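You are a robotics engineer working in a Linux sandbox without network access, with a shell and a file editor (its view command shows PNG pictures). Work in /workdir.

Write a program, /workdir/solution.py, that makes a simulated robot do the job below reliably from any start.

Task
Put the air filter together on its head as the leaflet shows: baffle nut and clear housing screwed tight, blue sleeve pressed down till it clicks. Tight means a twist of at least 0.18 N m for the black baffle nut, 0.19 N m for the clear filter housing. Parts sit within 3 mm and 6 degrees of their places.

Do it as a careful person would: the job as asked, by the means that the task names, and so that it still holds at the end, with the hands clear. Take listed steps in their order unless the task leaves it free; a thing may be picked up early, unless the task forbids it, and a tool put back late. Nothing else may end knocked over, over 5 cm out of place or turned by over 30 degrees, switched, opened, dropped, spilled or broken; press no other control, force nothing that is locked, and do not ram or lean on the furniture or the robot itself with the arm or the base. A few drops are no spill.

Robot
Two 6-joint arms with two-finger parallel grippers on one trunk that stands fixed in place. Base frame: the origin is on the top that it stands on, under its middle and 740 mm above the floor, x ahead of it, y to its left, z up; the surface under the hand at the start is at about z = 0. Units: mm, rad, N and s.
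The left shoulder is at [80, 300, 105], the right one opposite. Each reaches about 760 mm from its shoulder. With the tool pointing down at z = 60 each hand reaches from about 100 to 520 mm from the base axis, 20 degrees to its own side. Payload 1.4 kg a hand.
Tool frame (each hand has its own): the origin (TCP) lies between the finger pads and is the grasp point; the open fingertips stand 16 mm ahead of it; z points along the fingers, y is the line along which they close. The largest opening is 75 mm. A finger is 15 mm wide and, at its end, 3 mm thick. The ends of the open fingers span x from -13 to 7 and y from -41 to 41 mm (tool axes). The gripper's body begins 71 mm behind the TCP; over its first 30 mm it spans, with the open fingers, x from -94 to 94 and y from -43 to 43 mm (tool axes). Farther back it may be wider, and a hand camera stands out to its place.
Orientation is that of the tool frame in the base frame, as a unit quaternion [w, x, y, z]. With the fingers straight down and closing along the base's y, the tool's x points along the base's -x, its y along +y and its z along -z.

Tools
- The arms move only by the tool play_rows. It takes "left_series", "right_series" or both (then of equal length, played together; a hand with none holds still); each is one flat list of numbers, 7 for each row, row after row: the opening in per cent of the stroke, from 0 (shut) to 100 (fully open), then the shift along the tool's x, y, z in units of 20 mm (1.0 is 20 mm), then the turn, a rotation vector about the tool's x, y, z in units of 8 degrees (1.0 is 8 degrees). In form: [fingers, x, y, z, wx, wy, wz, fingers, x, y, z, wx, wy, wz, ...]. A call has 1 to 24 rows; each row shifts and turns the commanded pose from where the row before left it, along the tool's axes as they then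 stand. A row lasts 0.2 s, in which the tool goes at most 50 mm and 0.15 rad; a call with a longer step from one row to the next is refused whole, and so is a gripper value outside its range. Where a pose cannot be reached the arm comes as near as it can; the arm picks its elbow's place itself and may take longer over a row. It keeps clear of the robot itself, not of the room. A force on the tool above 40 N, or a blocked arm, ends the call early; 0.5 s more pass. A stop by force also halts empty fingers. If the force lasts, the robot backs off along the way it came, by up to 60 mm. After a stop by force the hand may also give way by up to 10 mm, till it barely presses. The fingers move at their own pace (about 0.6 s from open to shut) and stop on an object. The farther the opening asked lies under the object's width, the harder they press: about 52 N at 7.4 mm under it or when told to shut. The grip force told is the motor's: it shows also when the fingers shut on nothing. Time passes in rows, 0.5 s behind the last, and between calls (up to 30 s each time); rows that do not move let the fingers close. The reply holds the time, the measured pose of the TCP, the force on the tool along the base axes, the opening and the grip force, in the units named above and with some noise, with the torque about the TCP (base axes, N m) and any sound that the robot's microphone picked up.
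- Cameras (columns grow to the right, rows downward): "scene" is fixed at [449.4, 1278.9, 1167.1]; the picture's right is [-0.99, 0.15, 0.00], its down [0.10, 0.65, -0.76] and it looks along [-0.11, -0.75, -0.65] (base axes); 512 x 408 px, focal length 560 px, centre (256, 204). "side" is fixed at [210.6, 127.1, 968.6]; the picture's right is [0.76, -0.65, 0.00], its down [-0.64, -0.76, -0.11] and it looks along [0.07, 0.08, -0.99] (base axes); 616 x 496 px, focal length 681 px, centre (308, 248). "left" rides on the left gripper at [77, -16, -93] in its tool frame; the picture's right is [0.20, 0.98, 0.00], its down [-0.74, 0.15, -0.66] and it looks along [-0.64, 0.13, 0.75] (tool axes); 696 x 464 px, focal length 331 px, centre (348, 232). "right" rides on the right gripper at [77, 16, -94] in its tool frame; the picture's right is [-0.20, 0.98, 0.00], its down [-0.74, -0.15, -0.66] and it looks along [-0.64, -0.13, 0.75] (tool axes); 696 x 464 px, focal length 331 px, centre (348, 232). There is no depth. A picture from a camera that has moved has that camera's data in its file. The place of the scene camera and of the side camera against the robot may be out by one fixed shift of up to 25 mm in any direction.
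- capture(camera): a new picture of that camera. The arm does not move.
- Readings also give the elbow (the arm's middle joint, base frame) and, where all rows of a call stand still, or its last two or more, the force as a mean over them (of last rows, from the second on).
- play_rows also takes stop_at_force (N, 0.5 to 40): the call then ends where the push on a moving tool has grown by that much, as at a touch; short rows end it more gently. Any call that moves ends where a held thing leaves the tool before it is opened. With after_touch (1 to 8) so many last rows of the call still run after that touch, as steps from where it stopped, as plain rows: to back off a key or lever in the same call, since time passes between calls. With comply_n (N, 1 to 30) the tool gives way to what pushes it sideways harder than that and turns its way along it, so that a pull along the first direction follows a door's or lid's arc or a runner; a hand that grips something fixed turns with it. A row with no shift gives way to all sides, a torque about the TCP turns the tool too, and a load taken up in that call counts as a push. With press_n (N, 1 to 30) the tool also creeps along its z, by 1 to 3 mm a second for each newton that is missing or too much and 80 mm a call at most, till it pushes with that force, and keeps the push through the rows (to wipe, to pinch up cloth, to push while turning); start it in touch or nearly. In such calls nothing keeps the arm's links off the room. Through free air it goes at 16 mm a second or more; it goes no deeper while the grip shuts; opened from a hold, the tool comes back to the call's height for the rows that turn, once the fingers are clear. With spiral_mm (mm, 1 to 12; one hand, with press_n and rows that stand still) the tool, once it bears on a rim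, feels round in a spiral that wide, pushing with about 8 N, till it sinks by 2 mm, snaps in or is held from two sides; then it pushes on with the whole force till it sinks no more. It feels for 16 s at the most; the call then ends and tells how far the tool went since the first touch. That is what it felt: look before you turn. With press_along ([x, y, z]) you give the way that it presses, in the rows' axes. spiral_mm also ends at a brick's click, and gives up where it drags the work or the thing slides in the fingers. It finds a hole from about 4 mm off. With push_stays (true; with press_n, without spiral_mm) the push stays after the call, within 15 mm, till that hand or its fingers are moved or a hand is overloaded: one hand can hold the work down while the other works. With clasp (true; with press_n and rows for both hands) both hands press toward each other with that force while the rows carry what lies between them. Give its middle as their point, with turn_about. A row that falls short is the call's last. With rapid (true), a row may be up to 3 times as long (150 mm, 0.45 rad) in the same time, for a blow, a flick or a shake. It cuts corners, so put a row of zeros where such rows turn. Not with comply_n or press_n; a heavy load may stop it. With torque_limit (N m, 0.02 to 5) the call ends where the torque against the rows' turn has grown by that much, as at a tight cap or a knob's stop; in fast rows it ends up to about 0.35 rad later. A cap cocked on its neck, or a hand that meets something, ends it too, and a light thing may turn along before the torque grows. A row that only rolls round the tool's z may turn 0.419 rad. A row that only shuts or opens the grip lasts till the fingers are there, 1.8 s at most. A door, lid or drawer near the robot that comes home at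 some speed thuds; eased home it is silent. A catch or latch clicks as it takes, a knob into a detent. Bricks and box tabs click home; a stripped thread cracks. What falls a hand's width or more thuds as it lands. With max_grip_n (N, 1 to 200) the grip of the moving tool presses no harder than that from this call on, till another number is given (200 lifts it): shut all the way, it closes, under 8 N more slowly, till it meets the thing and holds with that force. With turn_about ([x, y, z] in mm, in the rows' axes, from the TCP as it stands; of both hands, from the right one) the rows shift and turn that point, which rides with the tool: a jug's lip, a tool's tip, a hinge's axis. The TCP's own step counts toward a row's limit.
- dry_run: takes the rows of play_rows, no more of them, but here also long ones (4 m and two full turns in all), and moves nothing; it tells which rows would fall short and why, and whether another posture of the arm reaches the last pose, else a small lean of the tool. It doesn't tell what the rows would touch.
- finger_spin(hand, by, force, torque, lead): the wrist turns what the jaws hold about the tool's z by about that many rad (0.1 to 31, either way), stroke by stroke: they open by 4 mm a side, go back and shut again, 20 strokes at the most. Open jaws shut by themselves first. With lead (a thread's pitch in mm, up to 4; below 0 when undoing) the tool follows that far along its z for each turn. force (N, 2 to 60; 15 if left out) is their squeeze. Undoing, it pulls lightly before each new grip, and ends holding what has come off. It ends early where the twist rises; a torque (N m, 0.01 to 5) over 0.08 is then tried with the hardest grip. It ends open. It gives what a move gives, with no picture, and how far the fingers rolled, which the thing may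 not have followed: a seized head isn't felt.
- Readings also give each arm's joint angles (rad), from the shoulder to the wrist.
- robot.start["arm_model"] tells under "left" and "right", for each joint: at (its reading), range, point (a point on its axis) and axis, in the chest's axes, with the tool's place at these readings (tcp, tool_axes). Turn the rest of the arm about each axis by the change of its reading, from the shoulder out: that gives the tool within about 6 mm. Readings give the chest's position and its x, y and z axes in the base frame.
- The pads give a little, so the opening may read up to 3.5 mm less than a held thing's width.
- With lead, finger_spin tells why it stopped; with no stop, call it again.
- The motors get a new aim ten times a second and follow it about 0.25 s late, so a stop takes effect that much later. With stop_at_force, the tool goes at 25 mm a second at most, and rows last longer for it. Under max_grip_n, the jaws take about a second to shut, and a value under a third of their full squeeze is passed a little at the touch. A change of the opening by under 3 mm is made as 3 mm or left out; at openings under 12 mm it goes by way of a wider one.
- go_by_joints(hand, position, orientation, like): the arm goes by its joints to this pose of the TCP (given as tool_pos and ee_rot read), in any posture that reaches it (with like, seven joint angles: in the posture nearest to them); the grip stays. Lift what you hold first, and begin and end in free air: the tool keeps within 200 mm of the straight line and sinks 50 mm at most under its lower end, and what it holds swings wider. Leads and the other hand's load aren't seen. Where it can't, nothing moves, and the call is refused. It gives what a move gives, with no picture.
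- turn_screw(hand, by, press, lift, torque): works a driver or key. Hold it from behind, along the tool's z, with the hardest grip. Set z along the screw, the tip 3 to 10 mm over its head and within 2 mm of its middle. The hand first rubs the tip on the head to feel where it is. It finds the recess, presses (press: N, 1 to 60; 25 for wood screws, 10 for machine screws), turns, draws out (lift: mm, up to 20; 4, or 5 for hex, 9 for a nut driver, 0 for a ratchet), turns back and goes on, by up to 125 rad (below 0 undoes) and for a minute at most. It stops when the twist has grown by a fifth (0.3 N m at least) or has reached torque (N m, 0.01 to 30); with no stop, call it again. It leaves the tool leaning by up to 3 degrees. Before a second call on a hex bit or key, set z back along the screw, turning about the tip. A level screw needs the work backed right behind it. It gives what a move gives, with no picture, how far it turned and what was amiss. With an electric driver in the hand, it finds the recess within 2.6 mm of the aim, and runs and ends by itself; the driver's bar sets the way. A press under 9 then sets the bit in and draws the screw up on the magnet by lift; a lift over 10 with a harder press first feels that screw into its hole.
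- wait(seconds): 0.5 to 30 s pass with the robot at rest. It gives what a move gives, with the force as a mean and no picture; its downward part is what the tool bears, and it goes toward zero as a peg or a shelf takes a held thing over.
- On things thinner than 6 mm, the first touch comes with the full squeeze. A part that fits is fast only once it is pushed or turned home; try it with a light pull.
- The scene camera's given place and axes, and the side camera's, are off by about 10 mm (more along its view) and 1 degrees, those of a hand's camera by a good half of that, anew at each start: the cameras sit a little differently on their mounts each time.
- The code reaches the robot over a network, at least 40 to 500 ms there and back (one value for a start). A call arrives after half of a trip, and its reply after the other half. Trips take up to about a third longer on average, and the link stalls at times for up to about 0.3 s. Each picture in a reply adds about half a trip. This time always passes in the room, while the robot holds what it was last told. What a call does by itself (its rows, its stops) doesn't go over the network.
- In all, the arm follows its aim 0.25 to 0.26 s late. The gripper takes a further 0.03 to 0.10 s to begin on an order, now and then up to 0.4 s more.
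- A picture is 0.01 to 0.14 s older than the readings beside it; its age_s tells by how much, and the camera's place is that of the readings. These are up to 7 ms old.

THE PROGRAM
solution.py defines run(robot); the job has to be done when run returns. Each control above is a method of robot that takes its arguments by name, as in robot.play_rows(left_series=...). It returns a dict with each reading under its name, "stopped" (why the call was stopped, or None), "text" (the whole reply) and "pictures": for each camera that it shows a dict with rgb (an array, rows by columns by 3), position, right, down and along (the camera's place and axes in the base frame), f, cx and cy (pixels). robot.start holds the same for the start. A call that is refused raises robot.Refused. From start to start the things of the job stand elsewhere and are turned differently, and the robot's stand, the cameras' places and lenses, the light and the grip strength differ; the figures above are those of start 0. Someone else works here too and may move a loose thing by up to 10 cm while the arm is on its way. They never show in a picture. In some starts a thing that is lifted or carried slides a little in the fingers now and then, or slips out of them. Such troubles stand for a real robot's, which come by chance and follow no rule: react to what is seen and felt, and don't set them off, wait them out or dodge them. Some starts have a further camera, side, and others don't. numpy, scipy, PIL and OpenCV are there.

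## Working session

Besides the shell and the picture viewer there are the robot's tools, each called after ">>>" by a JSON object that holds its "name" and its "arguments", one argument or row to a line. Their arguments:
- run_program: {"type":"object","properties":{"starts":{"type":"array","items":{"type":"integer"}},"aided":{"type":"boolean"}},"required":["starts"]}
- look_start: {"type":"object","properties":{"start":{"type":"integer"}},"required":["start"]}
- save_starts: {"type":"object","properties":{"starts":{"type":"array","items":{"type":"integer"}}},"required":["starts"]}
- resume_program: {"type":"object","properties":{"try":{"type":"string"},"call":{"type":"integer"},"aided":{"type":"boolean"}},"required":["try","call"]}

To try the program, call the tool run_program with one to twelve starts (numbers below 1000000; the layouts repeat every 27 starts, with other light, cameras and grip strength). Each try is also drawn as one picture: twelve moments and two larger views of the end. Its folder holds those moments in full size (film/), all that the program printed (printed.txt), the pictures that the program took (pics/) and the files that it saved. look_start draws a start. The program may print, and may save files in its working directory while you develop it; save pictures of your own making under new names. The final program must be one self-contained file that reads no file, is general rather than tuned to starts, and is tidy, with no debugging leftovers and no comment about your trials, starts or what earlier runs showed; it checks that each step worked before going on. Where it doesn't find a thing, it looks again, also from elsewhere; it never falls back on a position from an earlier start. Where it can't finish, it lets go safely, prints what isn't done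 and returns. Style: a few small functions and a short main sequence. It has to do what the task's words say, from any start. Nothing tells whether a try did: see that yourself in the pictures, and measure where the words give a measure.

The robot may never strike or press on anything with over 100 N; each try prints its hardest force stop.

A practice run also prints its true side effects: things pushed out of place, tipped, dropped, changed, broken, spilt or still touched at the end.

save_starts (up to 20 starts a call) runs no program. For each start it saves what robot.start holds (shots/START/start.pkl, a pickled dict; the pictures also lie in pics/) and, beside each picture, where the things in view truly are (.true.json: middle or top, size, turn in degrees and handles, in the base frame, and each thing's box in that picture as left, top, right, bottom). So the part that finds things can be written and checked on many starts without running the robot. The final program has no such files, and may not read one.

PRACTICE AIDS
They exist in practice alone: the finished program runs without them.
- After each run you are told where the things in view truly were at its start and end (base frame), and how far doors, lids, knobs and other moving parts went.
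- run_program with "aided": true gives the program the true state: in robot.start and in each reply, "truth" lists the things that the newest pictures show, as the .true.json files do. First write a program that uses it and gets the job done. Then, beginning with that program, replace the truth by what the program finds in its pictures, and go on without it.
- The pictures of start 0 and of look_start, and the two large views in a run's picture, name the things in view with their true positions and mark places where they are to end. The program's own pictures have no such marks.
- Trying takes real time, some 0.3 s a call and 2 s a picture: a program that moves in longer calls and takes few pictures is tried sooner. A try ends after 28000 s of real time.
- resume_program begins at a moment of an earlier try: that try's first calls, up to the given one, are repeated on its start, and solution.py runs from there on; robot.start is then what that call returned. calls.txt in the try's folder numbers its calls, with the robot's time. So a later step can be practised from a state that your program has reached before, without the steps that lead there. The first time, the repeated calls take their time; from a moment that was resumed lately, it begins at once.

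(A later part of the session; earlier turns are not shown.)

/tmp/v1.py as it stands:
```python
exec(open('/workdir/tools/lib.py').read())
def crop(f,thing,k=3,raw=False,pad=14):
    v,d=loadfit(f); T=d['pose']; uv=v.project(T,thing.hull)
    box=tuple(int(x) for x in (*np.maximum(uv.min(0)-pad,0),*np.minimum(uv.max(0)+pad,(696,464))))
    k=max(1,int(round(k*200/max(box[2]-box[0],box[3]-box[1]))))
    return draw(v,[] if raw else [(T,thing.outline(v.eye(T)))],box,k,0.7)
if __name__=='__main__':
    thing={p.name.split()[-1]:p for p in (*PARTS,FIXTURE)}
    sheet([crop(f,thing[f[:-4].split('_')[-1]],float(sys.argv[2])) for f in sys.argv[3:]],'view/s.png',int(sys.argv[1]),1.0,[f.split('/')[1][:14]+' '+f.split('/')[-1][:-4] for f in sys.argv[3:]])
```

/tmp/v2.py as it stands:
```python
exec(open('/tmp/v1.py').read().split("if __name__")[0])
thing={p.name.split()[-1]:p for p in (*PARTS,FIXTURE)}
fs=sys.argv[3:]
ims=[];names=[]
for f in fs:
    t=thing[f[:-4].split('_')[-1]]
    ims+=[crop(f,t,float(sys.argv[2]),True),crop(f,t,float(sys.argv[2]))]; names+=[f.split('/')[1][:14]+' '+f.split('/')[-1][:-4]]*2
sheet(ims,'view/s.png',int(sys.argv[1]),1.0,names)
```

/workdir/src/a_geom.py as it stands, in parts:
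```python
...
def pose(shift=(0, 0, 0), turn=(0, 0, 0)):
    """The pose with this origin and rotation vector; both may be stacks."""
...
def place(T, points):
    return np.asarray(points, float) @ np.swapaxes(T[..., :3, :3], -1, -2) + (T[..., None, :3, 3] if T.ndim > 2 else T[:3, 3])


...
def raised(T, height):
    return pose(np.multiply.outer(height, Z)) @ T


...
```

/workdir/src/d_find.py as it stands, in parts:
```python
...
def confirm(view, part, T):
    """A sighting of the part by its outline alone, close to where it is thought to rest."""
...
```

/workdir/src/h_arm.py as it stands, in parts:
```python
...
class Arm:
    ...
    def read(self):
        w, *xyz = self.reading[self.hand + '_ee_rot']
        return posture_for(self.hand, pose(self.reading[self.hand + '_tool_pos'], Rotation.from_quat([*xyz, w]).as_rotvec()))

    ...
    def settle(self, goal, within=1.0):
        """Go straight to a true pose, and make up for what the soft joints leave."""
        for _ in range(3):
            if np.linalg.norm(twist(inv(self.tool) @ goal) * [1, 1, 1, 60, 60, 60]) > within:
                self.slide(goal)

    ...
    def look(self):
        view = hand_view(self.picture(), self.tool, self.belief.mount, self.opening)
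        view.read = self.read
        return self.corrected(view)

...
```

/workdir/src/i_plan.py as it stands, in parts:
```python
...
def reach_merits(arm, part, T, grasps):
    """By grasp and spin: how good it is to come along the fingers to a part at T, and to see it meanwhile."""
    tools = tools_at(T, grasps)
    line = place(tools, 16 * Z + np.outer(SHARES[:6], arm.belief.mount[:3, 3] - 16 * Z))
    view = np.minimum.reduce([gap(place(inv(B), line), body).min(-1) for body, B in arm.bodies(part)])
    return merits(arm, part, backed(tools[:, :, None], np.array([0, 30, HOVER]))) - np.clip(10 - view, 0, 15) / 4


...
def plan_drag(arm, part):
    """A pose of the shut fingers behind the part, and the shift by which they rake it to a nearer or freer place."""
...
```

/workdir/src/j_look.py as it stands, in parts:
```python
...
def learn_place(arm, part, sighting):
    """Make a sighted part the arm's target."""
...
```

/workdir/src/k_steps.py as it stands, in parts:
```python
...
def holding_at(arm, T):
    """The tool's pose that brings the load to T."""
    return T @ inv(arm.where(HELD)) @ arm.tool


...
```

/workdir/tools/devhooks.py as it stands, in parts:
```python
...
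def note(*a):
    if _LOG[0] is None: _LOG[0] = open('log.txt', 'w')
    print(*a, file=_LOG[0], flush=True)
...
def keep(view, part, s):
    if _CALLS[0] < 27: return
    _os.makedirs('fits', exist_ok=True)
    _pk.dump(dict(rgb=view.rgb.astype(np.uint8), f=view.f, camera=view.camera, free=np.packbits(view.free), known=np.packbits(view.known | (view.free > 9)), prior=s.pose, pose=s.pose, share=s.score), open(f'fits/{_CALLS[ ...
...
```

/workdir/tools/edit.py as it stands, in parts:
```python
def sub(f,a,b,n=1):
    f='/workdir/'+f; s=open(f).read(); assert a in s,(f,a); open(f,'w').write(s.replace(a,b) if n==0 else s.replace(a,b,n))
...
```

```bash
cd /workdir; cat src/j_look.py
```

```text
# ---------------------------------------------------------------- looking round

SURVEY = [np.array([swing * DEG, -0.05, 1.29, 1.48, 0.93, 2.0]) for swing in (-55, -35, -15, 5, 30)]
HINT, SURE, CERTAIN = 0.15, 0.4, 0.7


def wake(arm):
    """Raise the hand, and calibrate its camera against the fingers at three openings."""
    arm.travel(HIGH)
    fits = []
    for aperture in (75, 52, 28):
        arm.grip(aperture)
        fits.append(fit_mount(arm.picture(), arm.opening))
    arm.belief.mount = max(fits, key=lambda fit: fit[1])[0]
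    note('mount', np.array([f[1] for f in fits]))  #DEV


def viewpoints(arm, point, distance, leans=(0, 0.6)):
    """Free postures from which the hand camera looks down on the point, past the fingers; the nearest first."""
    side, lean, roll = (RANDOM.uniform(*ends, (2500, 1)) for ends in ((0, 2 * np.pi), leans, (0, 2 * np.pi)))
    cameras = pose(point, side * Z) @ pose(turn=lean * X) @ pose(turn=roll * Z) @ DOWN @ pose(-distance * Z, -0.3 * X)
    q = posture_for(arm.hand, cameras @ inv(arm.belief.mount))
    q = q[arm.slack(q) > 0.08]
    if len(q):
        q = q[clearance(arm.hand, q, arm.carried(), arm.bodies() + [ABOVE_PARTS]) > 30]
    return q[np.argsort(np.linalg.norm(q - arm.posture, axis=1))]


def look_aslant(arm, point, axis=Z):
    """Look at the point from nearby, at a slant to the vertical and to the axis."""
    for distance in (200, 240, 300):
        postures = viewpoints(arm, point, distance, (0.6, 0.9))
        eyes = (tool_at(arm.hand, postures) @ arm.belief.mount)[:, :3, 3]
        for posture in postures[np.abs(unit(eyes - point) @ axis) > 0.55][:1]:
            arm.travel(posture)
            return arm.look()
    return arm.look()


def see_head(arm, view, guess=None):
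    found = arm.belief.measure(view, FIXTURE, HEAD, guess, 0.5)
    arm.places[FIXTURE] = arm.where(HEAD)
    return found


def learn_head(arm, view, sighting):
    if FIXTURE not in arm.places:
        arm.belief.put(HEAD, sighting.pose)
    see_head(arm, view, spun(sighting.pose, np.pi * (sighting.pose[:3, 0] @ arm.where(HEAD)[:3, 0] < 0)))


def calibrate(arm):
    """Look at the fixture from three sides, to learn the errors of the joints."""
    postures = viewpoints(arm, arm.places[FIXTURE][:3, 3] + 30 * Z, 270)
    for roll in (1.6, 0, -1.6):
        arm.travel(postures[np.argmin(np.abs(postures[:, 5] - roll) + np.abs(postures[:, 4] - np.pi / 2))])
        view = arm.look()
        sighting = find(view, FIXTURE, np.eye(4), 90, arm.places[FIXTURE][:3, 3])
        if sighting.score > SURE:
            learn_head(arm, view, sighting)


def sight(arm, view, part, rests):
    """The best sighting of the part in a view, leaving out all else that is known to stand there."""
    own = [(ARM_FOOT, pose(BASES[arm.hand])), (ARM_LINK, links(arm.hand, view.read)[0])]
    arm.corrected(view)
    view.known = np.any([view.patch(T, piece) for body, T in arm.bodies(part) + own for piece in pieces(body)], 0)
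    sighting = max((find(view, part, rest, 520 + 40 * min(arm.setbacks, 6)) for rest in rests), key=lambda s: s.score)
    keep(view, part, sighting)  #DEV
    note('  sight', part.name, '%.2f' % sighting.score, sighting.pose[:3, 3] if sighting.score else '', sighting.rest[2, 2])  #DEV
    return sighting


def learn_place(arm, part, sighting):
    """Make a sighted part the arm's target."""
    T, rest = sighting.pose, sighting.rest
    if is_round(part, rest):
        T = frame(T[:3, 3], T[:3, 2], rest[:3, 0])
    arm.belief.rest = rest
    arm.belief.put(TARGET, T @ inv(rest), 1e-3 if is_round(part, rest) else 0.2)
    arm.belief.measure(sighting.view, part, TARGET, T, 0.3)
    arm.places[part] = arm.where(TARGET)
    part.last_seen = arm.places[part][:3, 3]
    note('   at', part.name, place(arm.places[part], part.height / 2 * Z))  #DEV


def survey(arm):
    """Sweep the hand camera over the table from high up, and place the fixture, the leaflet and the parts."""
    arm.grip(0, 5)
    views = []
    for posture in SURVEY:
        arm.follow(posture[None])
        views.append(arm.look())
    sightings = sorted((find(view, FIXTURE, np.eye(4)) for view in views), key=lambda s: -s.score)
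    note('fixture', np.array([s.score for s in sightings]))  #DEV
    if sightings[0].score < SURE / 2:
        raise Trouble('the filter head was not found')
    for sighting in sightings[:max(1, sum(s.score > SURE for s in sightings))]:
        arm.belief.moved(1.0)
        learn_head(arm, sighting.view, sighting)
    fixed = [View(picture) for name, picture in arm.robot.start['pictures'].items() if name not in BASES]
    arm.places[LEAFLET] = find_leaflet([arm.corrected(view) for view in views] + fixed)[0] @ LEAFLET_FACE
    calibrate(arm)
    for part in reversed(PARTS):
        sighting = max((sight(arm, view, part, part.rests[:1]) for view in views), key=lambda s: s.score)
        if sighting.score > SURE:
            arm.belief.moved(1.0)
            learn_place(arm, part, sighting)
    note('leaflet', (arm.places[LEAFLET] @ inv(LEAFLET_FACE))[:3, 3], 'head', arm.belief.x[HEAD] / [1, 1, DEG], 'offsets', arm.belief.x[OFFSET] / DEG)  #DEV


def search(arm, part):
    """Look for a part from one place after another, beginning where it was last seen and following up hints."""
    near, hints = part.last_seen * [1, 1, 0], []
    points = [near] + sorted(grid((170, 350, 530), (-220, -40, 140, 320, 500), [0]), key=lambda point: np.linalg.norm(point - near))
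    while points and len(hints) < 40:
        postures = viewpoints(arm, points.pop(0), 300)
        if len(postures):
            arm.travel(postures[RANDOM.integers(len(postures) // 3 + 1)])
            sighting = sight(arm, arm.look(), part, part.rests)
            if sighting.score > HINT:
                middle = place(sighting.pose, part.height / 2 * Z) * [1, 1, 0]
                hints.append((middle, sighting))
                alike = sorted((seen for there, seen in hints if np.linalg.norm(there - middle) < 25), key=lambda s: -s.score)
                if alike[0].score > SURE and sum(seen.score for seen in alike) > CERTAIN:
                    return alike[0]
                points[:0] = [middle] * (len(alike) < 4)
    raise Trouble('it is nowhere to be seen')


def locate(arm, part):
    """Find a part that is not where it was. The nut may have fallen either way round."""
    sighting = search(arm, part)
    on_head(part, False)
    learn_place(arm, part, sighting)
    if part is NUT:
        learn_place(arm, part, right_way_round(look_aslant(arm, part.last_seen, sighting.pose[:3, 2]), arm.places[part]))


def fit_on_head(view, head, part, tries):
    """The best fit of the part, partly hidden by the fixture, from the likeliest of these poses on the head."""
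    def outline(eye):
        lines = part.outline(eye)
        return lines[~hidden(lines[:, 0] + T[2, 3] * Z, view.eye(head), FIXTURE.boxes, FIXTURE.solids)]

    on_head(part, False)
    T = tries[np.argmax(view.agreement(tries, part.outline(view.eye(raised(head, part.seat))), 1))]
    fit = view.fit(T, outline, T, spread((0.8, 0.8, 3), 1.5 * DEG), (4, 3, 2, 2))
    on_head(part, True)
    note('INSPECT', part.name, '%.2f' % fit.share, twist(inv(head) @ fit.pose) / [1, 1, 1, DEG, DEG, DEG])  #DEV
    sketch(view, part, T, fit)  #DEV
    return fit


def inspect(arm, part):
    """How high the part stands on the head, square or askew, seen at a slant; None if it is not seen there."""
    on_head(part, True)
    view = look_aslant(arm, arm.places[FIXTURE][:3, 3] + (part.seat + part.height / 2) * Z)
    see_head(arm, view)
    head = arm.where(HEAD)
    square = raised(head, np.arange(part.seat - 4, part.entry))
    askew = RANDOM.choice(square, 5000) @ twisted(RANDOM.normal(0, [2.5, 2.5, 0.3, 0.05, 0.05, 0], (5000, 6)))
    for tries, least in ((square, SURE), (askew, SURE + 0.08)):
        fit = fit_on_head(arm.corrected(view), head, part, tries)
        if fit.share > least:
            return fit.pose[2, 3]


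def see_load(arm, view):
    """Measure how the part sits in the fingers, whether it has slid or not, and mask it."""
    slid = copy.deepcopy(arm.belief)
    slid.P[HELD, HELD] += spread((5, 0.1, 5), (0, 0.15, 0))
    firm = arm.belief.measure(view, arm.load, HELD)
    if firm < 0.8 and slid.measure(view, arm.load, HELD) > firm + 0.08 and slid.x[HELD][:3] @ arm.where(HELD)[2, :3] < 5:
        arm.belief = slid
        note('  SLID', slid.x[HELD])  #DEV
    arm.corrected(view).cover(arm.where(HELD), arm.load.hull)
```

```bash
cd /workdir; cat src/k_steps.py src/z_main.py; cat tools/devhooks.py
```

```text
# ---------------------------------------------------------------- taking and setting down

def clasp(arm, part, force):
    arm.grip(0, force)
    if abs(arm.opening - 2 * part.radius) > 6:
        release(arm, part)
        raise Trouble('the fingers missed it')


def take(arm, part, T):
    """Grip the part, which stands at T between the fingers, as the arm's load."""
    clasp(arm, part, 45)
    held = inv(arm.tool) @ T
    arm.belief.grasp = frame(held[:3, 3] * [1, 0, 1], held[:3, 2] * [1, 0, 1], held[:3, 0] * [1, 0, 1])
    arm.belief.reset(HELD, 0, spread((1.2, 0.6, 1.2), np.array([0.7, 1.5, 0.01]) * DEG))
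    arm.load = part


def release(arm, part):
    arm.grip(gape(part))
    arm.withdraw()


def holding_at(arm, T):
    """The tool's pose that brings the load to T."""
    return T @ inv(arm.where(HELD)) @ arm.tool


def pick(arm, part, tilt, spin):
    """Take the part off the table, looking at it again and again on the way."""
    grasp, expected = spun(np.eye(4), spin) @ grasp_of(part, tilt), arm.places[part]
    arm.grip(gape(part) + 14 * (part is NUT and expected[2, 2] == 0))
    arm.travel(posture_for(arm.hand, backed(expected @ grasp, HOVER)))
    sighting = confirm(arm.look(), part, expected)
    note('  confirm %.2f' % sighting.score, sighting.pose[:3, 3]); keep(sighting.view, part, sighting)  #DEV
    if sighting.score < 0.5:
        del arm.places[part]
        raise Trouble('it is no longer in its place')
    learn_place(arm, part, sighting)
    if np.linalg.norm(twist(inv(expected) @ arm.places[part]) * [1, 1, 1, 100, 100, 100]) > 14:
        raise Trouble('it stands elsewhere')
    for distance in (28, 8):
        arm.settle(backed(arm.where(TARGET) @ grasp, distance), 1.5)
        if not arm.belief.measure(arm.look(), part, TARGET):
            arm.withdraw()
            raise Trouble('it has been moved')
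    arm.settle(arm.where(TARGET) @ grasp)
    take(arm, part, spun(arm.where(TARGET), spin))
    del arm.places[part]
    lifted = backed(arm.tool, HOVER)
    arm.slide(raised(arm.tool, 10))
    arm.slide(lifted, 25)
    see_load(arm, arm.look())


def set_down(arm, spots):
    """Set the load down gently on the first of the spots that the hand can serve."""
    part, grasp = arm.load, (inv(arm.where(HELD)) @ arm.tool)[None]
    for spot in spots:
        merit = reach_merits(arm, part, raised(spot, 2), grasp)[0]
        if merit.max() > -np.inf:
            break
    else:
        raise Trouble('there is no place to set it down')
    spot = spun(spot, SPINS[merit.argmax()])
    arm.travel(posture_for(arm.hand, raised(holding_at(arm, spot), 50)))
    see_load(arm, arm.look())
    arm.settle(raised(holding_at(arm, spot), 12), 2)
    arm.press(2, 8)
    arm.places[part] = spot
    release(arm, part)


def drag(arm, part):
    """Rake a part that no grasp reaches over the table with the shut fingers."""
    part.last_seen, (touch, shift) = arm.places[part][:3, 3], plan_drag(arm, part)
    note('DRAG', touch[:3, 2:].T, shift)  #DEV
    arm.grip(0, 20)
    arm.travel(posture_for(arm.hand, raised(touch, 40)))
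    sighting = confirm(arm.look(), part, arm.places[part])
    note('  confirm %.2f' % sighting.score, sighting.pose[:3, 3]); keep(sighting.view, part, sighting)  #DEV
    if sighting.score > 0.5:
        learn_place(arm, part, sighting)
        touch, shift = plan_drag(arm, part)
        arm.settle(raised(touch, 10), 2)
        arm.press(3, 6)
        arm.follow(posture_for(arm.hand, pose(np.outer(SHARES, shift)) @ arm.tool), 8, **arm.pressing(3))
        arm.slide(raised(arm.tool, 50))
        part.last_seen = part.last_seen + shift


def fetch(arm, part):
    """Take the part for the head; where no grasp serves for both, first bring it to a better place."""
    move = plan_move(arm, part)
    if move.merit == -np.inf:
        arm.travel(HIGH)
        arm.other.travel(HIGH)
        move = plan_move(arm, part)
    note('PLAN', part.name, '%.1f' % move.merit, 'tilt %.0f' % (move.tilt / DEG), '' if move.spot is None else move.spot[:3, 2:].T)  #DEV
    if move.merit == -np.inf:
        try:
            return drag(arm, part)
        finally:
            del arm.places[part]
    pick(arm, part, move.tilt, move.spin)
    if move.spot is not None:
        set_down(arm, [move.spot] + free_spots(arm, part))


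# ---------------------------------------------------------------- work at the head

def stance(arm):
    """Where the load's lower face is, in the fixture's frame."""
    return (inv(arm.where(HEAD)) @ arm.where(HELD))[:3, 3]


def over_stud(arm, spin, height):
    """The tool's pose that holds the load on the stud's axis."""
    return holding_at(arm, spun(raised(arm.where(HEAD), height), spin))


def align(arm, spin):
    """Bring the load onto the stud's axis above the stack, checked by sight."""
    for _ in range(4):
        view = arm.look()
        see_load(arm, view)
        see_head(arm, view)
        note('align miss', stance(arm))  #DEV
        if np.linalg.norm((stance(arm) - arm.load.entry * Z) * [1, 1, 0.3]) < 1.5 and angle(arm.where(HELD)[:3, 2], Z) < 2 * DEG:
            return
        arm.settle(over_stud(arm, spin, arm.load.entry))


def lower(arm, spin):
    """Lower the load to its guide in short steps, each making up for the drift of the last, unless it is held up."""
    lag = 0
    while stance(arm)[2] > arm.load.touch + 1 and lag < 6:
        goal = max(stance(arm)[2] - 5, (stance(arm)[2] + 3 * arm.load.touch) / 4 - 0.5)
        arm.slide(over_stud(arm, spin, goal), 6)
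        lag = 0.7 * lag + stance(arm)[2] - goal


def sink(arm):
    """Let the load down until it is home or bears on something."""
    before = np.inf
    while arm.load.seat + 1.5 < stance(arm)[2] < before - 1.5:
        before = stance(arm)[2]
        arm.press(4, min(24, 2 + int((before - arm.load.seat) / 2.5)))


def coax(arm):
    """While the load is held up on the stud's shoulder, draw it toward the axis under light pressure."""
    for _ in range(4):
        if stance(arm)[2] > arm.load.caught:
            miss = arm.where(HELD)[:3, 3] - arm.where(HEAD)[:3, 3]
            arm.follow(posture_for(arm.hand, pose(-unit(miss * [1, 1, 0]) * 3 * SHARES[:, None]) @ arm.tool), 0.7, **arm.pressing(2))
    sink(arm)


def start_thread(arm):
    """Give the load a first turn under light pressure, and try by a pull whether its thread has caught."""
    axis = arm.where(HELD)
    arm.follow(posture_for(arm.hand, spun(axis, -FIRST_TURN * SHARES) @ inv(axis) @ arm.tool), **arm.pressing(3))
    before = stance(arm)[2]
    arm.press(-5, 3)
    if stance(arm)[2] > before + 3.5:
        raise Trouble('its thread did not catch')


def insert(arm):
    """Put the load on the head and let go of it."""
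    part = arm.load
    if np.hypot(*stance(arm)[:2]) < 30:
        arm.slide(raised(arm.tool, part.entry + 3 - stance(arm)[2]), 8)
    merit = head_merits(arm, part, (inv(arm.where(HELD)) @ arm.tool)[None])[0]
    if merit.max() == -np.inf:
        return set_down(arm, free_spots(arm, part))
    spin = SPINS[merit.argmax()]
    arm.travel(posture_for(arm.hand, over_stud(arm, spin, part.entry + 3)))
    align(arm, spin)
    checkpoint('over_' + part.name.split()[-1], arm, spin=spin)  #DEV
    lower(arm, spin)
    if part is not HOUSING:
        sink(arm)
    if part in (RING, ELEMENT) and stance(arm)[2] > part.caught:
        coax(arm)
    if part is NUT or stance(arm)[2] > part.caught:
        arm.press(5, 2, spiral_mm=4)
        sink(arm)
    if stance(arm)[2] > part.caught:
        raise Trouble('it did not go on')
    if part is NUT:
        start_thread(arm)
    on_head(part, True)
    release(arm, part)


def reach_onto_head(arm, part, height):
    """Bring the open fingers round a part on the head; returns the tool's poses along its longest clockwise stroke."""
    tilt, first, length = plan_stroke(arm, part, raised(arm.where(HEAD), height))
    note('STROKE', tilt / DEG, length / DEG)  #DEV
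    if length < 0.5:
        raise Trouble('there is no room to grip it')
    stroke = spun(pose(height * Z), first - length * np.linspace(0, 1, 21)) @ grasp_of(part, tilt)
    if part is SLEEVE:
        stroke = stroke[10:]
    arm.grip(gape(part))
    way_in = arm.way_out(posture_for(arm.hand, arm.where(HEAD) @ stroke[0]))[::-1]
    arm.travel(way_in[0])
    arm.follow(way_in, 20)
    arm.settle(arm.where(HEAD) @ stroke[0], 2)
    see_head(arm, arm.look())
    arm.settle(arm.where(HEAD) @ stroke[0], 1.5)
    return arm.where(HEAD) @ stroke


def take_off_head(arm, part, height):
    """Take hold of a part that sits badly on the head."""
    grasp = reach_onto_head(arm, part, height)[0]
    take(arm, part, frame(arm.where(HEAD)[:3, 3] + height * Z, Z, np.cross(grasp[:3, 1], Z)))
    on_head(part, False)


def turn_once(arm, part, stroke, force, pace, torque):
    """Grip, turn along the stroke and go back open. Tells whether the torque stopped the turn."""
    clasp(arm, part, force)
    stopped = arm.follow(posture_for(arm.hand, stroke[1:]), pace, torque_limit=torque)
    arm.grip(gape(part))
    reached = np.argmin(np.linalg.norm(turn_of(inv(stroke) @ arm.tool), axis=1))
    arm.follow(posture_for(arm.hand, stroke[reached::-1]), 42)
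    arm.settle(stroke[0], 2)
    return 'torque' in (stopped or '')


def screw_tight(arm, part):
    """Run the part down its thread in quick strokes and tighten it in a slow one. Tells whether it is tight."""
    stroke = reach_onto_head(arm, part, part.seat + 1)
    checkpoint('stroke_' + part.name.split()[-1], arm, stroke=stroke)  #DEV
    tight = any(turn_once(arm, part, stroke, 25, 35, 0.12) and turn_once(arm, part, stroke, 60, 12, TIGHT) for _ in range(20))
    arm.withdraw()
    return tight


def press_home(arm, part):
    """Press the part down, harder and harder, until it is heard to click. Tells whether it was."""
    def clicked():
        return 'snap' in arm.sounds or 'click' in arm.sounds

    if not clicked():
        reach_onto_head(arm, part, part.seat + 1)
        clasp(arm, part, 60)
        for force in (10, 15, 20, 25, 30):
            if not clicked():
                arm.press(force, 4)
        arm.press(1, 6)
        release(arm, part)
    return clicked()


# ---------------------------------------------------------------- the job

def mount(arm, part):
    """Do whatever the part needs next, until it is fast and seen to be home."""
    fasten = {NUT: screw_tight, HOUSING: screw_tight, SLEEVE: press_home}.get(part)
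    fast, arm.sounds, arm.setbacks = fasten is None, '', 0
    for _ in range(30):
        try:
            if arm.load:
                insert(arm)
            elif part in arm.places:
                fetch(arm, part)
            elif (height := inspect(arm, part)) is None:
                locate(arm, part)
            elif fast and abs(height - part.seat) < 3:
                return
            elif fasten and height < part.caught:
                fast = fasten(arm, part)
            else:
                take_off_head(arm, part, height)
        except (Trouble, arm.robot.Refused) as trouble:
            print(f'{part.name}: {trouble}')
            arm.setbacks += 1
            note('TROUBLE', part.name, trouble)  #DEV
    raise Trouble(f'the {part.name} could not be mounted')


def clear_away(arm):
    """Set down what the hand still holds, and raise it."""
    try:
        if arm.load:
            set_down(arm, free_spots(arm, arm.load))
        arm.travel(HIGH)
    except (Trouble, arm.robot.Refused) as trouble:
        print(f'The hand stays where it is: {trouble}')


def run(robot):
    places, to_do = {}, list(PARTS)
    left, right = Arm(robot, 'left', places), Arm(robot, 'right', places)
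    left.other, right.other = right, left
    try:
        fresh = not resumed(left, to_do)  #DEV
        wake(left)
        survey(left)
        fresh and checkpoint('survey', left)  #DEV
        while to_do:
            _NOW[0] = PARTS.index(to_do[0])  #DEV
            mount(left, to_do[0])
            to_do.pop(0)
            _NOW[0] += 1; checkpoint('done_' + PARTS[_NOW[0] - 1].name.split()[-1], left)  #DEV
    except (Trouble, robot.Refused) as trouble:
        print(f'Giving up, as {trouble}. Not done:', ', '.join(part.name for part in to_do))
    clear_away(left)

import pickle as _pk, os as _os, time as _time
np.set_printoptions(precision=2, suppress=True, linewidth=200)
_NOW = [0]; _LOG = [None]; _N = [0]; _CALLS = [0]
def note(*a):
    if _LOG[0] is None: _LOG[0] = open('log.txt', 'w')
    print(*a, file=_LOG[0], flush=True)
def trace(arm, control, arguments):
    _CALLS[0] += 1
    r, h = arm.reading, arm.hand; T = arm.tool
    opts = ' '.join(f'{k}={np.round(v, 2)}' for k, v in arguments.items() if 'series' not in k and k not in ('hand', 'press_along', 'turn_about'))
    n = sum(len(v) // 7 for k, v in arguments.items() if 'series' in k)
    extra = {k: v for k, v in r.items() if k not in ('t', 'text', 'stopped', 'pictures', 'truth') and not k.startswith(('left_', 'right_', 'chest')) and 'joints allow' not in k}
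    held = ''
    if arm.load is not None and FIXTURE in arm.places and arm.belief.P[HEAD, HEAD].any():
        rel = inv(arm.where(HEAD)) @ arm.where(HELD)
        if np.hypot(*rel[:2, 3]) < 30: held = 'rel %s' % rel[:3, 3].round(1)
    note(f'#{_CALLS[0]} t={r["t"]:.0f} {h[0]} {control[:6]}{n} {opts}', T[:3, 3].round(1), held, 'F', *r[h + '_force'], 'M', *r[h + '_moment'], 'op', r[h + '_opening'], r[h + '_finger_force'], (r['stopped'] or '')[:110], extra or '')
    spy(arm, r)
    if control != 'play_rows':
        note('   TEXT', ' | '.join(l for l in r['text'].split('\n') if not l.startswith(('left_', 'right_', 'chest', 't:')) and 'joints allow' not in l))
def sketch(view, thing, prior, fit):
    _os.makedirs('fits', exist_ok=True)
    im = cv2.resize(view.rgb.astype(np.uint8), None, fx=2, fy=2, interpolation=cv2.INTER_CUBIC)
    for T, c in ((prior, (255, 0, 255)), (fit.pose, (0, 255, 0))):
        uv = view.project(T, thing.outline(view.eye(T))[:, 0])
        for u, f in zip(uv, view.sample(view.free, uv)):
            if np.abs(u).max() < 3000: cv2.circle(im, tuple(int(round(2 * k + .5)) for k in u), 1, c if f else (255, 0, 0), -1 if c[1] else 1) if c[1] else cv2.circle(im, tuple(int(round(2 * k + .5)) for k in u), 0, c, -1)
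    name = f'fits/{_CALLS[0]:03d}_{_N[0]:03d}_{thing.name.split()[-1]}'; _N[0] += 1
    cv2.imwrite(name + '.jpg', im[..., ::-1], [1, 90])
    _pk.dump(dict(rgb=view.rgb.astype(np.uint8), f=view.f, camera=view.camera, free=np.packbits(view.free), prior=prior, pose=fit.pose, share=fit.share), open(name + '.pkl', 'wb')) if KEEP[0] else None
KEEP = [True]
def keep(view, part, s):
    if _CALLS[0] < 27: return
    _os.makedirs('fits', exist_ok=True)
    _pk.dump(dict(rgb=view.rgb.astype(np.uint8), f=view.f, camera=view.camera, free=np.packbits(view.free), known=np.packbits(view.known | (view.free > 9)), prior=s.pose, pose=s.pose, share=s.score), open(f'fits/{_CALLS[0]:03d}_sight_{part.name.split()[-1]}.pkl', 'wb'))
_TRUE = {}
def spy(arm, reply):
    for t in reply.get('truth') or ():
        if arm.load is None and FIXTURE.mounted and t['name'].endswith(FIXTURE.mounted[-1].name) and t['name'] in _TRUE and (_TRUE[t['name']]['centre'], _TRUE[t['name']]['tilt']) != (t['centre'], t['tilt']): note('    NOW', t['name'], t['centre'], 'tilt', t['tilt'])
        _TRUE[t['name']] = t
        if arm.load is not None and t['name'].endswith(arm.load.name) and FIXTURE.mounted:
            stud = [v for k, v in _TRUE.items() if k.endswith(FIXTURE.mounted[-1].name)]
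            d = np.array(t['centre']) - np.array(stud[0]['centre']) * [1, 1, 0]
            held = arm.where(HELD); b = place(held, arm.load.height / 2 * Z) - arm.where(HEAD)[:3, 3]
            if np.hypot(*d[:2]) < 30: note('    TRUTH middle', d, 'tilt', t['tilt'], 'believed', b.round(1), 'tilt %.1f' % (angle(held[:3, 2], Z) / DEG), 'lower face', (held[:3, 3] - arm.where(HEAD)[:3, 3]).round(1))
    return reply
def _things(): return {t.name if hasattr(t, 'name') else 'leaflet': t for t in (*PARTS, FIXTURE, LEAFLET)}
def checkpoint(tag, left, **more):
    names = {id(t): n for n, t in _things().items()}
    arms = [dict(belief=a.belief.__dict__, aperture=a.aperture, load=a.load and a.load.name, **{k: v for k, v in a.__dict__.items() if k in ('awake',)}) for a in (left, left.other)]
    _pk.dump(dict(arms=arms, places={names[id(t)]: T for t, T in left.places.items()}, mounted=[p.name for p in FIXTURE.mounted], calls=_CALLS[0], now=_NOW[0], more=more), open(f'ck_{tag}.pkl', 'wb'))
    note('CHECKPOINT', tag, 'call', _CALLS[0])
def restore(path, left):
    d, things = _pk.load(open(path, 'rb')), _things()
    left.places.update({things[n]: T for n, T in d['places'].items()})
    _NOW[0] = d.get('now', len(d['mounted'])); FIXTURE.mounted = tuple(things[n] for n in d['mounted']); _CALLS[0] = d['calls']
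    for a, s in zip((left, left.other), d['arms']):
        a.belief.__dict__.update(s.pop('belief')); a.load = things.get(s.pop('load')); a.__dict__.update(s)
    return d['more']
def resumed(left, to_do):
    if left.robot.start['t'] > 1 and _os.path.exists('/workdir/resume.txt'):
        path, *code = min(open('/workdir/resume.txt').read().strip().split('\n\n'), key=lambda b: abs(float((b.split('#t=') + [0])[1]) - left.robot.start['t'])).split('\n'); restore(path, left); del to_do[:_NOW[0]]; exec('\n'.join(code), dict(globals(), left=left, to_do=to_do)); return True
```

```bash
cd /workdir; cat tools/lg; grep -n -E "TROUBLE|PLAN|DRAG|  at |confirm|Giving" runs/032_start284/log.txt | head -70
```

```text
#!/bin/bash
# lg [dir] [from-pattern] : show a log compactly
d=${1:-$(ls -d /workdir/runs/* | tail -1)}; [ "$d" = . ] && d=$(ls -d /workdir/runs/* | tail -1)
echo $d; sed -n "/${2:-CHECKPOINT survey}/,\$p" $d/log.txt | sed -E 's/ +/ /g; s/\[ /[/g; s/ \]/]/g; s/play_r/p/; s/measure (filter|swirl|baffle|guard) /m /' | cut -c1-${W:-210}
34:   at filter element [437.41 -28.37  13.  ]
39:PLAN filter element -inf tilt 0 
40:TROUBLE filter element it cannot be reached
53:   at filter element [440.19 -28.27  13.  ]
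58:PLAN filter element -inf tilt 0 
59:TROUBLE filter element it cannot be reached
72:   at filter element [427.35 -26.73  16.  ]
73:PLAN filter element -3.4 tilt 22 
77:  confirm 0.45 [442.27 -33.38  -4.91]
78:TROUBLE filter element it is no longer in its place
94:   at filter element [440.95 -30.84  13.  ]
99:PLAN filter element -inf tilt 0 
100:TROUBLE filter element it cannot be reached
113:   at filter element [438.58 -28.74  13.  ]
118:PLAN filter element -inf tilt 0 
119:TROUBLE filter element it cannot be reached
132:   at filter element [443.2 -28.   13. ]
137:PLAN filter element -inf tilt 0 
138:TROUBLE filter element it cannot be reached
151:   at filter element [437.15 -29.31  13.  ]
156:PLAN filter element -inf tilt 0 
157:TROUBLE filter element it cannot be reached
170:   at filter element [438.37 -29.56  13.  ]
175:PLAN filter element -inf tilt 0 
176:TROUBLE filter element it cannot be reached
189:   at filter element [440.32 -26.04  13.  ]
194:PLAN filter element -inf tilt 0 
195:TROUBLE filter element it cannot be reached
208:   at filter element [439.12 -29.69  13.  ]
213:PLAN filter element -inf tilt 0 
214:TROUBLE filter element it cannot be reached
265:TROUBLE filter element it is nowhere to be seen
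278:   at filter element [430.25 -22.64  16.  ]
279:PLAN filter element -6.1 tilt 45 
283:  confirm 0.36 [437.61 -30.49  -4.  ]
284:TROUBLE filter element it is no longer in its place
297:   at filter element [428.54 -24.4   16.  ]
298:PLAN filter element -4.0 tilt 22 
302:  confirm 0.40 [441.77 -32.56  -4.5 ]
303:TROUBLE filter element it is no longer in its place
316:   at filter element [439.56 -28.9   13.  ]
321:PLAN filter element -inf tilt 0 
322:TROUBLE filter element it cannot be reached
335:   at filter element [430.93 -26.32  16.  ]
336:PLAN filter element -6.2 tilt 30 
340:  confirm 0.39 [437.85 -32.35   1.96]
341:TROUBLE filter element it is no longer in its place
354:   at filter element [438.46 -29.78  13.  ]
```

```bash
cd /workdir; grep -n -E "TROUBLE|PLAN|DRAG|  at |confirm|Giving" runs/033_start289/log.txt | head -50; ls runs/032_start284 runs/033_start289
```

```text
52:TROUBLE filter housing it is nowhere to be seen
100:TROUBLE filter housing it is nowhere to be seen
160:TROUBLE filter housing it is nowhere to be seen
194:   at filter housing [672.46 618.08  23.4 ]
199:PLAN filter housing -inf tilt 0 
200:DRAG [[  0.7   -0.05  -0.71]
205:  confirm 0.78 [713.32 593.29  27.39]
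207:   at filter housing [669.49 618.88  23.4 ]
263:TROUBLE filter housing it is nowhere to be seen
276:   at filter housing [684.07 643.15  23.4 ]
281:PLAN filter housing -inf tilt 0 
282:TROUBLE filter housing it cannot be reached
295:   at filter housing [682.8  646.25  23.4 ]
300:PLAN filter housing -inf tilt 0 
301:TROUBLE filter housing it cannot be reached
314:   at filter housing [684.2  646.56  23.4 ]
319:PLAN filter housing -inf tilt 0 
320:TROUBLE filter housing it cannot be reached
333:   at filter housing [682.05 648.99  23.4 ]
338:PLAN filter housing -inf tilt 0 
339:TROUBLE filter housing it cannot be reached
352:   at filter housing [683.81 647.33  23.4 ]
357:PLAN filter housing -inf tilt 0 
358:TROUBLE filter housing it cannot be reached
371:   at filter housing [682.8 645.1  23.4]
376:PLAN filter housing -inf tilt 0 
377:TROUBLE filter housing it cannot be reached
391:   at filter housing [682.52 647.18  23.4 ]
396:PLAN filter housing -inf tilt 0 
397:TROUBLE filter housing it cannot be reached
410:   at filter housing [683.13 647.03  23.4 ]
415:PLAN filter housing -inf tilt 0 
416:TROUBLE filter housing it cannot be reached
429:   at filter housing [684.25 645.99  23.4 ]
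434:PLAN filter housing -inf tilt 0 
435:TROUBLE filter housing it cannot be reached
448:   at filter housing [682.78 647.75  23.4 ]
453:PLAN filter housing -inf tilt 0 
454:TROUBLE filter housing it cannot be reached
467:   at filter housing [684.34 645.43  23.4 ]
472:PLAN filter housing -inf tilt 0 
473:TROUBLE filter housing it cannot be reached
486:   at filter housing [683.4  646.86  23.4 ]
491:PLAN filter housing -inf tilt 0 
492:TROUBLE filter housing it cannot be reached
runs/032_start284:
calls.txt
film
film.png
fits
log.txt
pics
printed.txt
solution.py

runs/033_start289:
calls.txt
film
film.png
fits
log.txt
pics
printed.txt
solution.py
```

```bash
cd /workdir; sed -n 190,215p runs/033_start289/log.txt | cut -c1-220; ls runs/032_start284/fits | head -20; python3 /tmp/v2.py 2 1.5 $(ls runs/032_start284/fits/*sight_element.pkl | head -4)
```

```text
travel left [-0.78  0.71  1.16  0.62  0.97  1.62] 2 short 0
#360 t=694 l play_r5  [549.3 595.9 147.1]  F -4.0 -5.8 -1.7 M -0.01 -0.04 -0.03 op 0.3 0.1  
  sight filter housing 0.69 [715.47 591.98  26.34] 0.0
  measure filter housing share 0.74 [-2.28 -0.38 -0.02 -0.24  0.12 -0.26] chi 0
   at filter housing [672.46 618.08  23.4 ]
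travel left [ 0.   -0.05  1.29  1.48  1.57  0.  ] 2 short 0
#362 t=700 l play_r20  [339.6 300.8 266.3]  F -3.2 -0.8 -4.8 M -0.06 -0.07 0.05 op 0.3 0.0  
travel right [ 0.   -0.05  1.29  1.48  1.57  0.  ] 2 short 0
#363 t=702 r play_r5  [ 338.6 -300.6  266.8]  F 1.6 0.7 -1.8 M 0.02 -0.06 -0.07 op 74.9 0.1  
PLAN filter housing -inf tilt 0 
DRAG [[  0.7   -0.05  -0.71]
 [674.66 552.1   17.38]] [-36.61  82.22   0.  ]
#364 t=702 l play_r1 max_grip_n=20 [339.7 300.8 266.4]  F -2.8 0.1 -3.4 M -0.02 -0.02 0.02 op 0.3 0.1  
travel left [-0.41  1.1   0.62  0.7   1.24 -1.43] 2 short 0
#365 t=706 l play_r14  [671.8 553.2  59. ]  F 2.5 1.8 2.3 M -0.04 0.11 0.06 op 0.3 0.0  
  confirm 0.78 [713.32 593.29  27.39]
  measure filter housing share 0.81 [-4.07  0.04  0.15  0.08  0.19 -0.46] chi 2
   at filter housing [669.49 618.88  23.4 ]
#367 t=712 l play_r24  [657.6 600.4  42.4]  F -3.5 -1.5 0.5 M 0.03 0.08 -0.07 op 0.0 0.1  
#368 t=717 l play_r24  [644.3 651.9  32. ]  F -7.3 -4.6 0.4 M 0.01 -0.03 -0.02 op 0.3 0.0  
#369 t=718 l play_r3  [642.1 658.4  29.6]  F -7.5 -5.4 0.4 M 0.04 -0.02 -0.06 op 0.3 0.1  
#370 t=719 l play_r1  [636.4 658.3  23.5]  F 10.6 7.1 -0.4 M 0.0 0.05 -0.02 op 0.3 0.1  
#371 t=720 l play_r1  [636.  657.4  23.8]  F -4.1 -4.0 -1.1 M 0.04 0.0 -0.07 op 0.3 0.1  
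#372 t=722 l play_r6 press_n=3 [637.6 657.6  17.1]  F -2.5 -0.6 4.7 M 0.0 0.1 -0.05 op 0.0 0.1  
#373 t=725 l play_r12 press_n=3 [641.9 588.1  15.2]  F 4.0 6.2 4.2 M 0.1 0.01 0.01 op 0.0 0.2  
#374 t=726 l play_r4  [639.4 572.5  47. ]  F 1.7 0.7 -2.0 M 0.07 -0.07 0.06 op 0.3 0.0  
086_000_head.jpg
086_000_head.pkl
086_001_element.jpg
086_001_element.pkl
086_002_element.jpg
086_002_element.pkl
088_sight_element.pkl
090_sight_element.pkl
092_sight_element.pkl
094_sight_element.pkl
096_sight_element.pkl
098_sight_element.pkl
100_sight_element.pkl
102_sight_element.pkl
104_003_element.jpg
104_003_element.pkl
104_sight_element.pkl
108_004_head.jpg
108_004_head.pkl
108_005_element.jpgTraceback (most recent call last):
  File "/tmp/v2.py", line 7, in <module>
    ims+=[crop(f,t,float(sys.argv[2]),True),crop(f,t,float(sys.argv[2]))]; names+=[f.split('/')[1][:14]+' '+f.split('/')[-1][:-4]]*2
          ~~~~^^^^^^^^^^^^^^^^^^^^^^^^^^^^^
  File "<string>", line 3, in crop
  File "/workdir/src/b_vision.py", line 77, in project
    local = place(inv(self.camera) @ T, points)
                  ~~~~~~~~~~~~~~~~~^~~
ValueError: matmul: Input operand 1 does not have enough dimensions (has 0, gufunc core with signature (n?,k),(k,m?)->(n?,m?) requires 1)
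```

View /workdir/runs/032_start284/film.png

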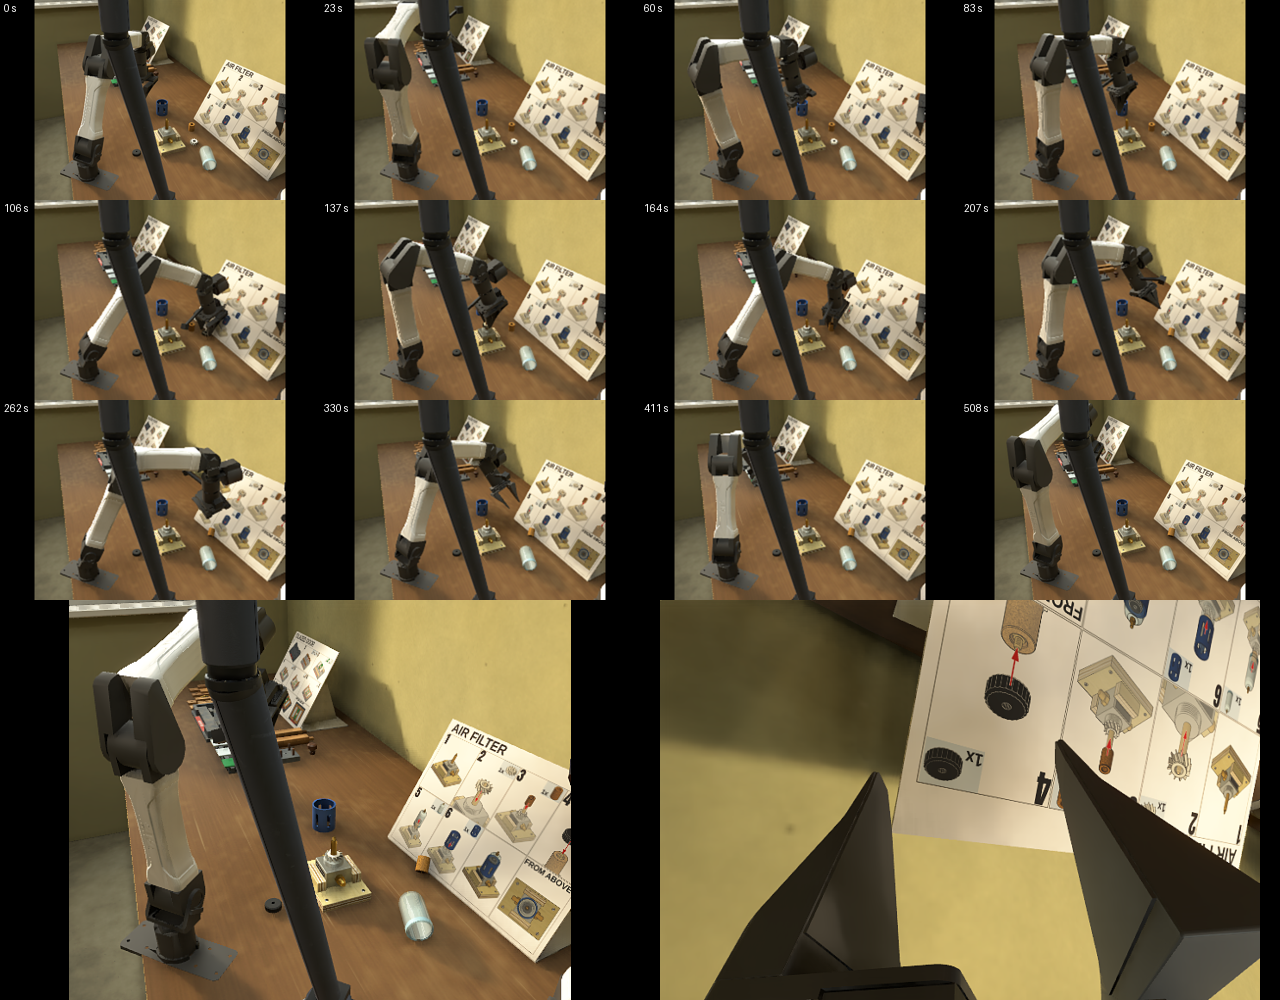

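```bash
cd /workdir; python3 - <<'EOF'
exec(open('/workdir/tools/edit.py').read())
f='src/k_steps.py'
between_src=open(f).read()
sub(f,"""    for spot in spots:
        merit = reach_merits(arm, part, raised(spot, 2), grasp)[0]
""","""    for lift, spot in itertools.product((2, 10, 25), spots):
        merit = reach_merits(arm, part, raised(spot, lift), grasp)[0]
""")
sub(f,"arm.settle(raised(holding_at(arm, spot), 12), 2)","arm.settle(raised(holding_at(arm, spot), 10 + lift), 2)")
sub(f,"""    part.last_seen, (touch, shift) = arm.places[part][:3, 3], plan_drag(arm, part)
""","""    expected, (touch, shift) = arm.places[part], plan_drag(arm, part)
""")
sub(f,"""    sighting = confirm(arm.look(), part, arm.places[part])
    note('  confirm %.2f' % sighting.score, sighting.pose[:3, 3]); keep(sighting.view, part, sighting)  #DEV
    if sighting.score > 0.5:
        learn_place(arm, part, sighting)
        touch, shift = plan_drag(arm, part)
        arm.settle(raised(touch, 10), 2)
""","""    sighting = confirm(arm.look(), part, expected)
    note('  confirm %.2f' % sighting.score, sighting.pose[:3, 3]); keep(sighting.view, part, sighting)  #DEV
    if sighting.score > 0.5:
        learn_place(arm, part, sighting)
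        moved = place(arm.places[part], part.hull).mean(0) - place(expected, part.hull).mean(0)
        arm.settle(pose(moved + 10 * Z) @ touch, 2)
""")
EOF
grep -n "last_seen" src/*.py; cat tools/edit.py; cat tools/build.py
```

```text
src/c_things.py:17:        self.last_seen = WORKPLACE
src/h_arm.py:64:                self.load.last_seen, self.load = self.tool[:3, 3], None
src/j_look.py:85:    part.last_seen = arm.places[part][:3, 3]
src/j_look.py:116:    near, hints = part.last_seen * [1, 1, 0], []
src/j_look.py:139:        learn_place(arm, part, right_way_round(look_aslant(arm, part.last_seen, sighting.pose[:3, 2]), arm.places[part]))
src/k_steps.py:91:        part.last_seen = part.last_seen + shift
def sub(f,a,b,n=1):
    f='/workdir/'+f; s=open(f).read(); assert a in s,(f,a); open(f,'w').write(s.replace(a,b) if n==0 else s.replace(a,b,n))
def between(f,a,b,new):
    f='/workdir/'+f; s=open(f).read(); i=s.index(a); j=s.index(b,i+1) if b else len(s); open(f,'w').write(s[:i]+new+s[j:])
import sys,glob
dev='final' not in sys.argv
parts=[open(f).read() for f in sorted(glob.glob('/workdir/src/[a-y]_*.py'))]
extra=[a for a in sys.argv[1:] if a.endswith('.py')]
s=''.join(parts)+(open('/workdir/tools/devhooks.py').read() if dev else '')+''.join(open(f).read() for f in (extra or ['/workdir/src/z_main.py']))
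if dev: s=s.replace('        wake(left)\n        survey(left)\n','        fresh and wake(left)\n        fresh and survey(left)\n')
if not dev: s=''.join(l for l in s.splitlines(True) if '#DEV' not in l)
open('/workdir/solution.py','w').write(s); compile(s,'solution.py','exec'); print(len(s.splitlines()),'lines')
```

```bash
cd /workdir; python3 - <<'EOF'
exec(open('/workdir/tools/edit.py').read())
f='src/k_steps.py'
sub(f,"""    arm.places[part] = spot
    release""","""    arm.places[part], part.last_seen = spot, spot[:3, 3]
    release""")
EOF
mv resume.txt old/resume_ctx7.txt; python3 tools/build.py
```

```text
1569 lines
```

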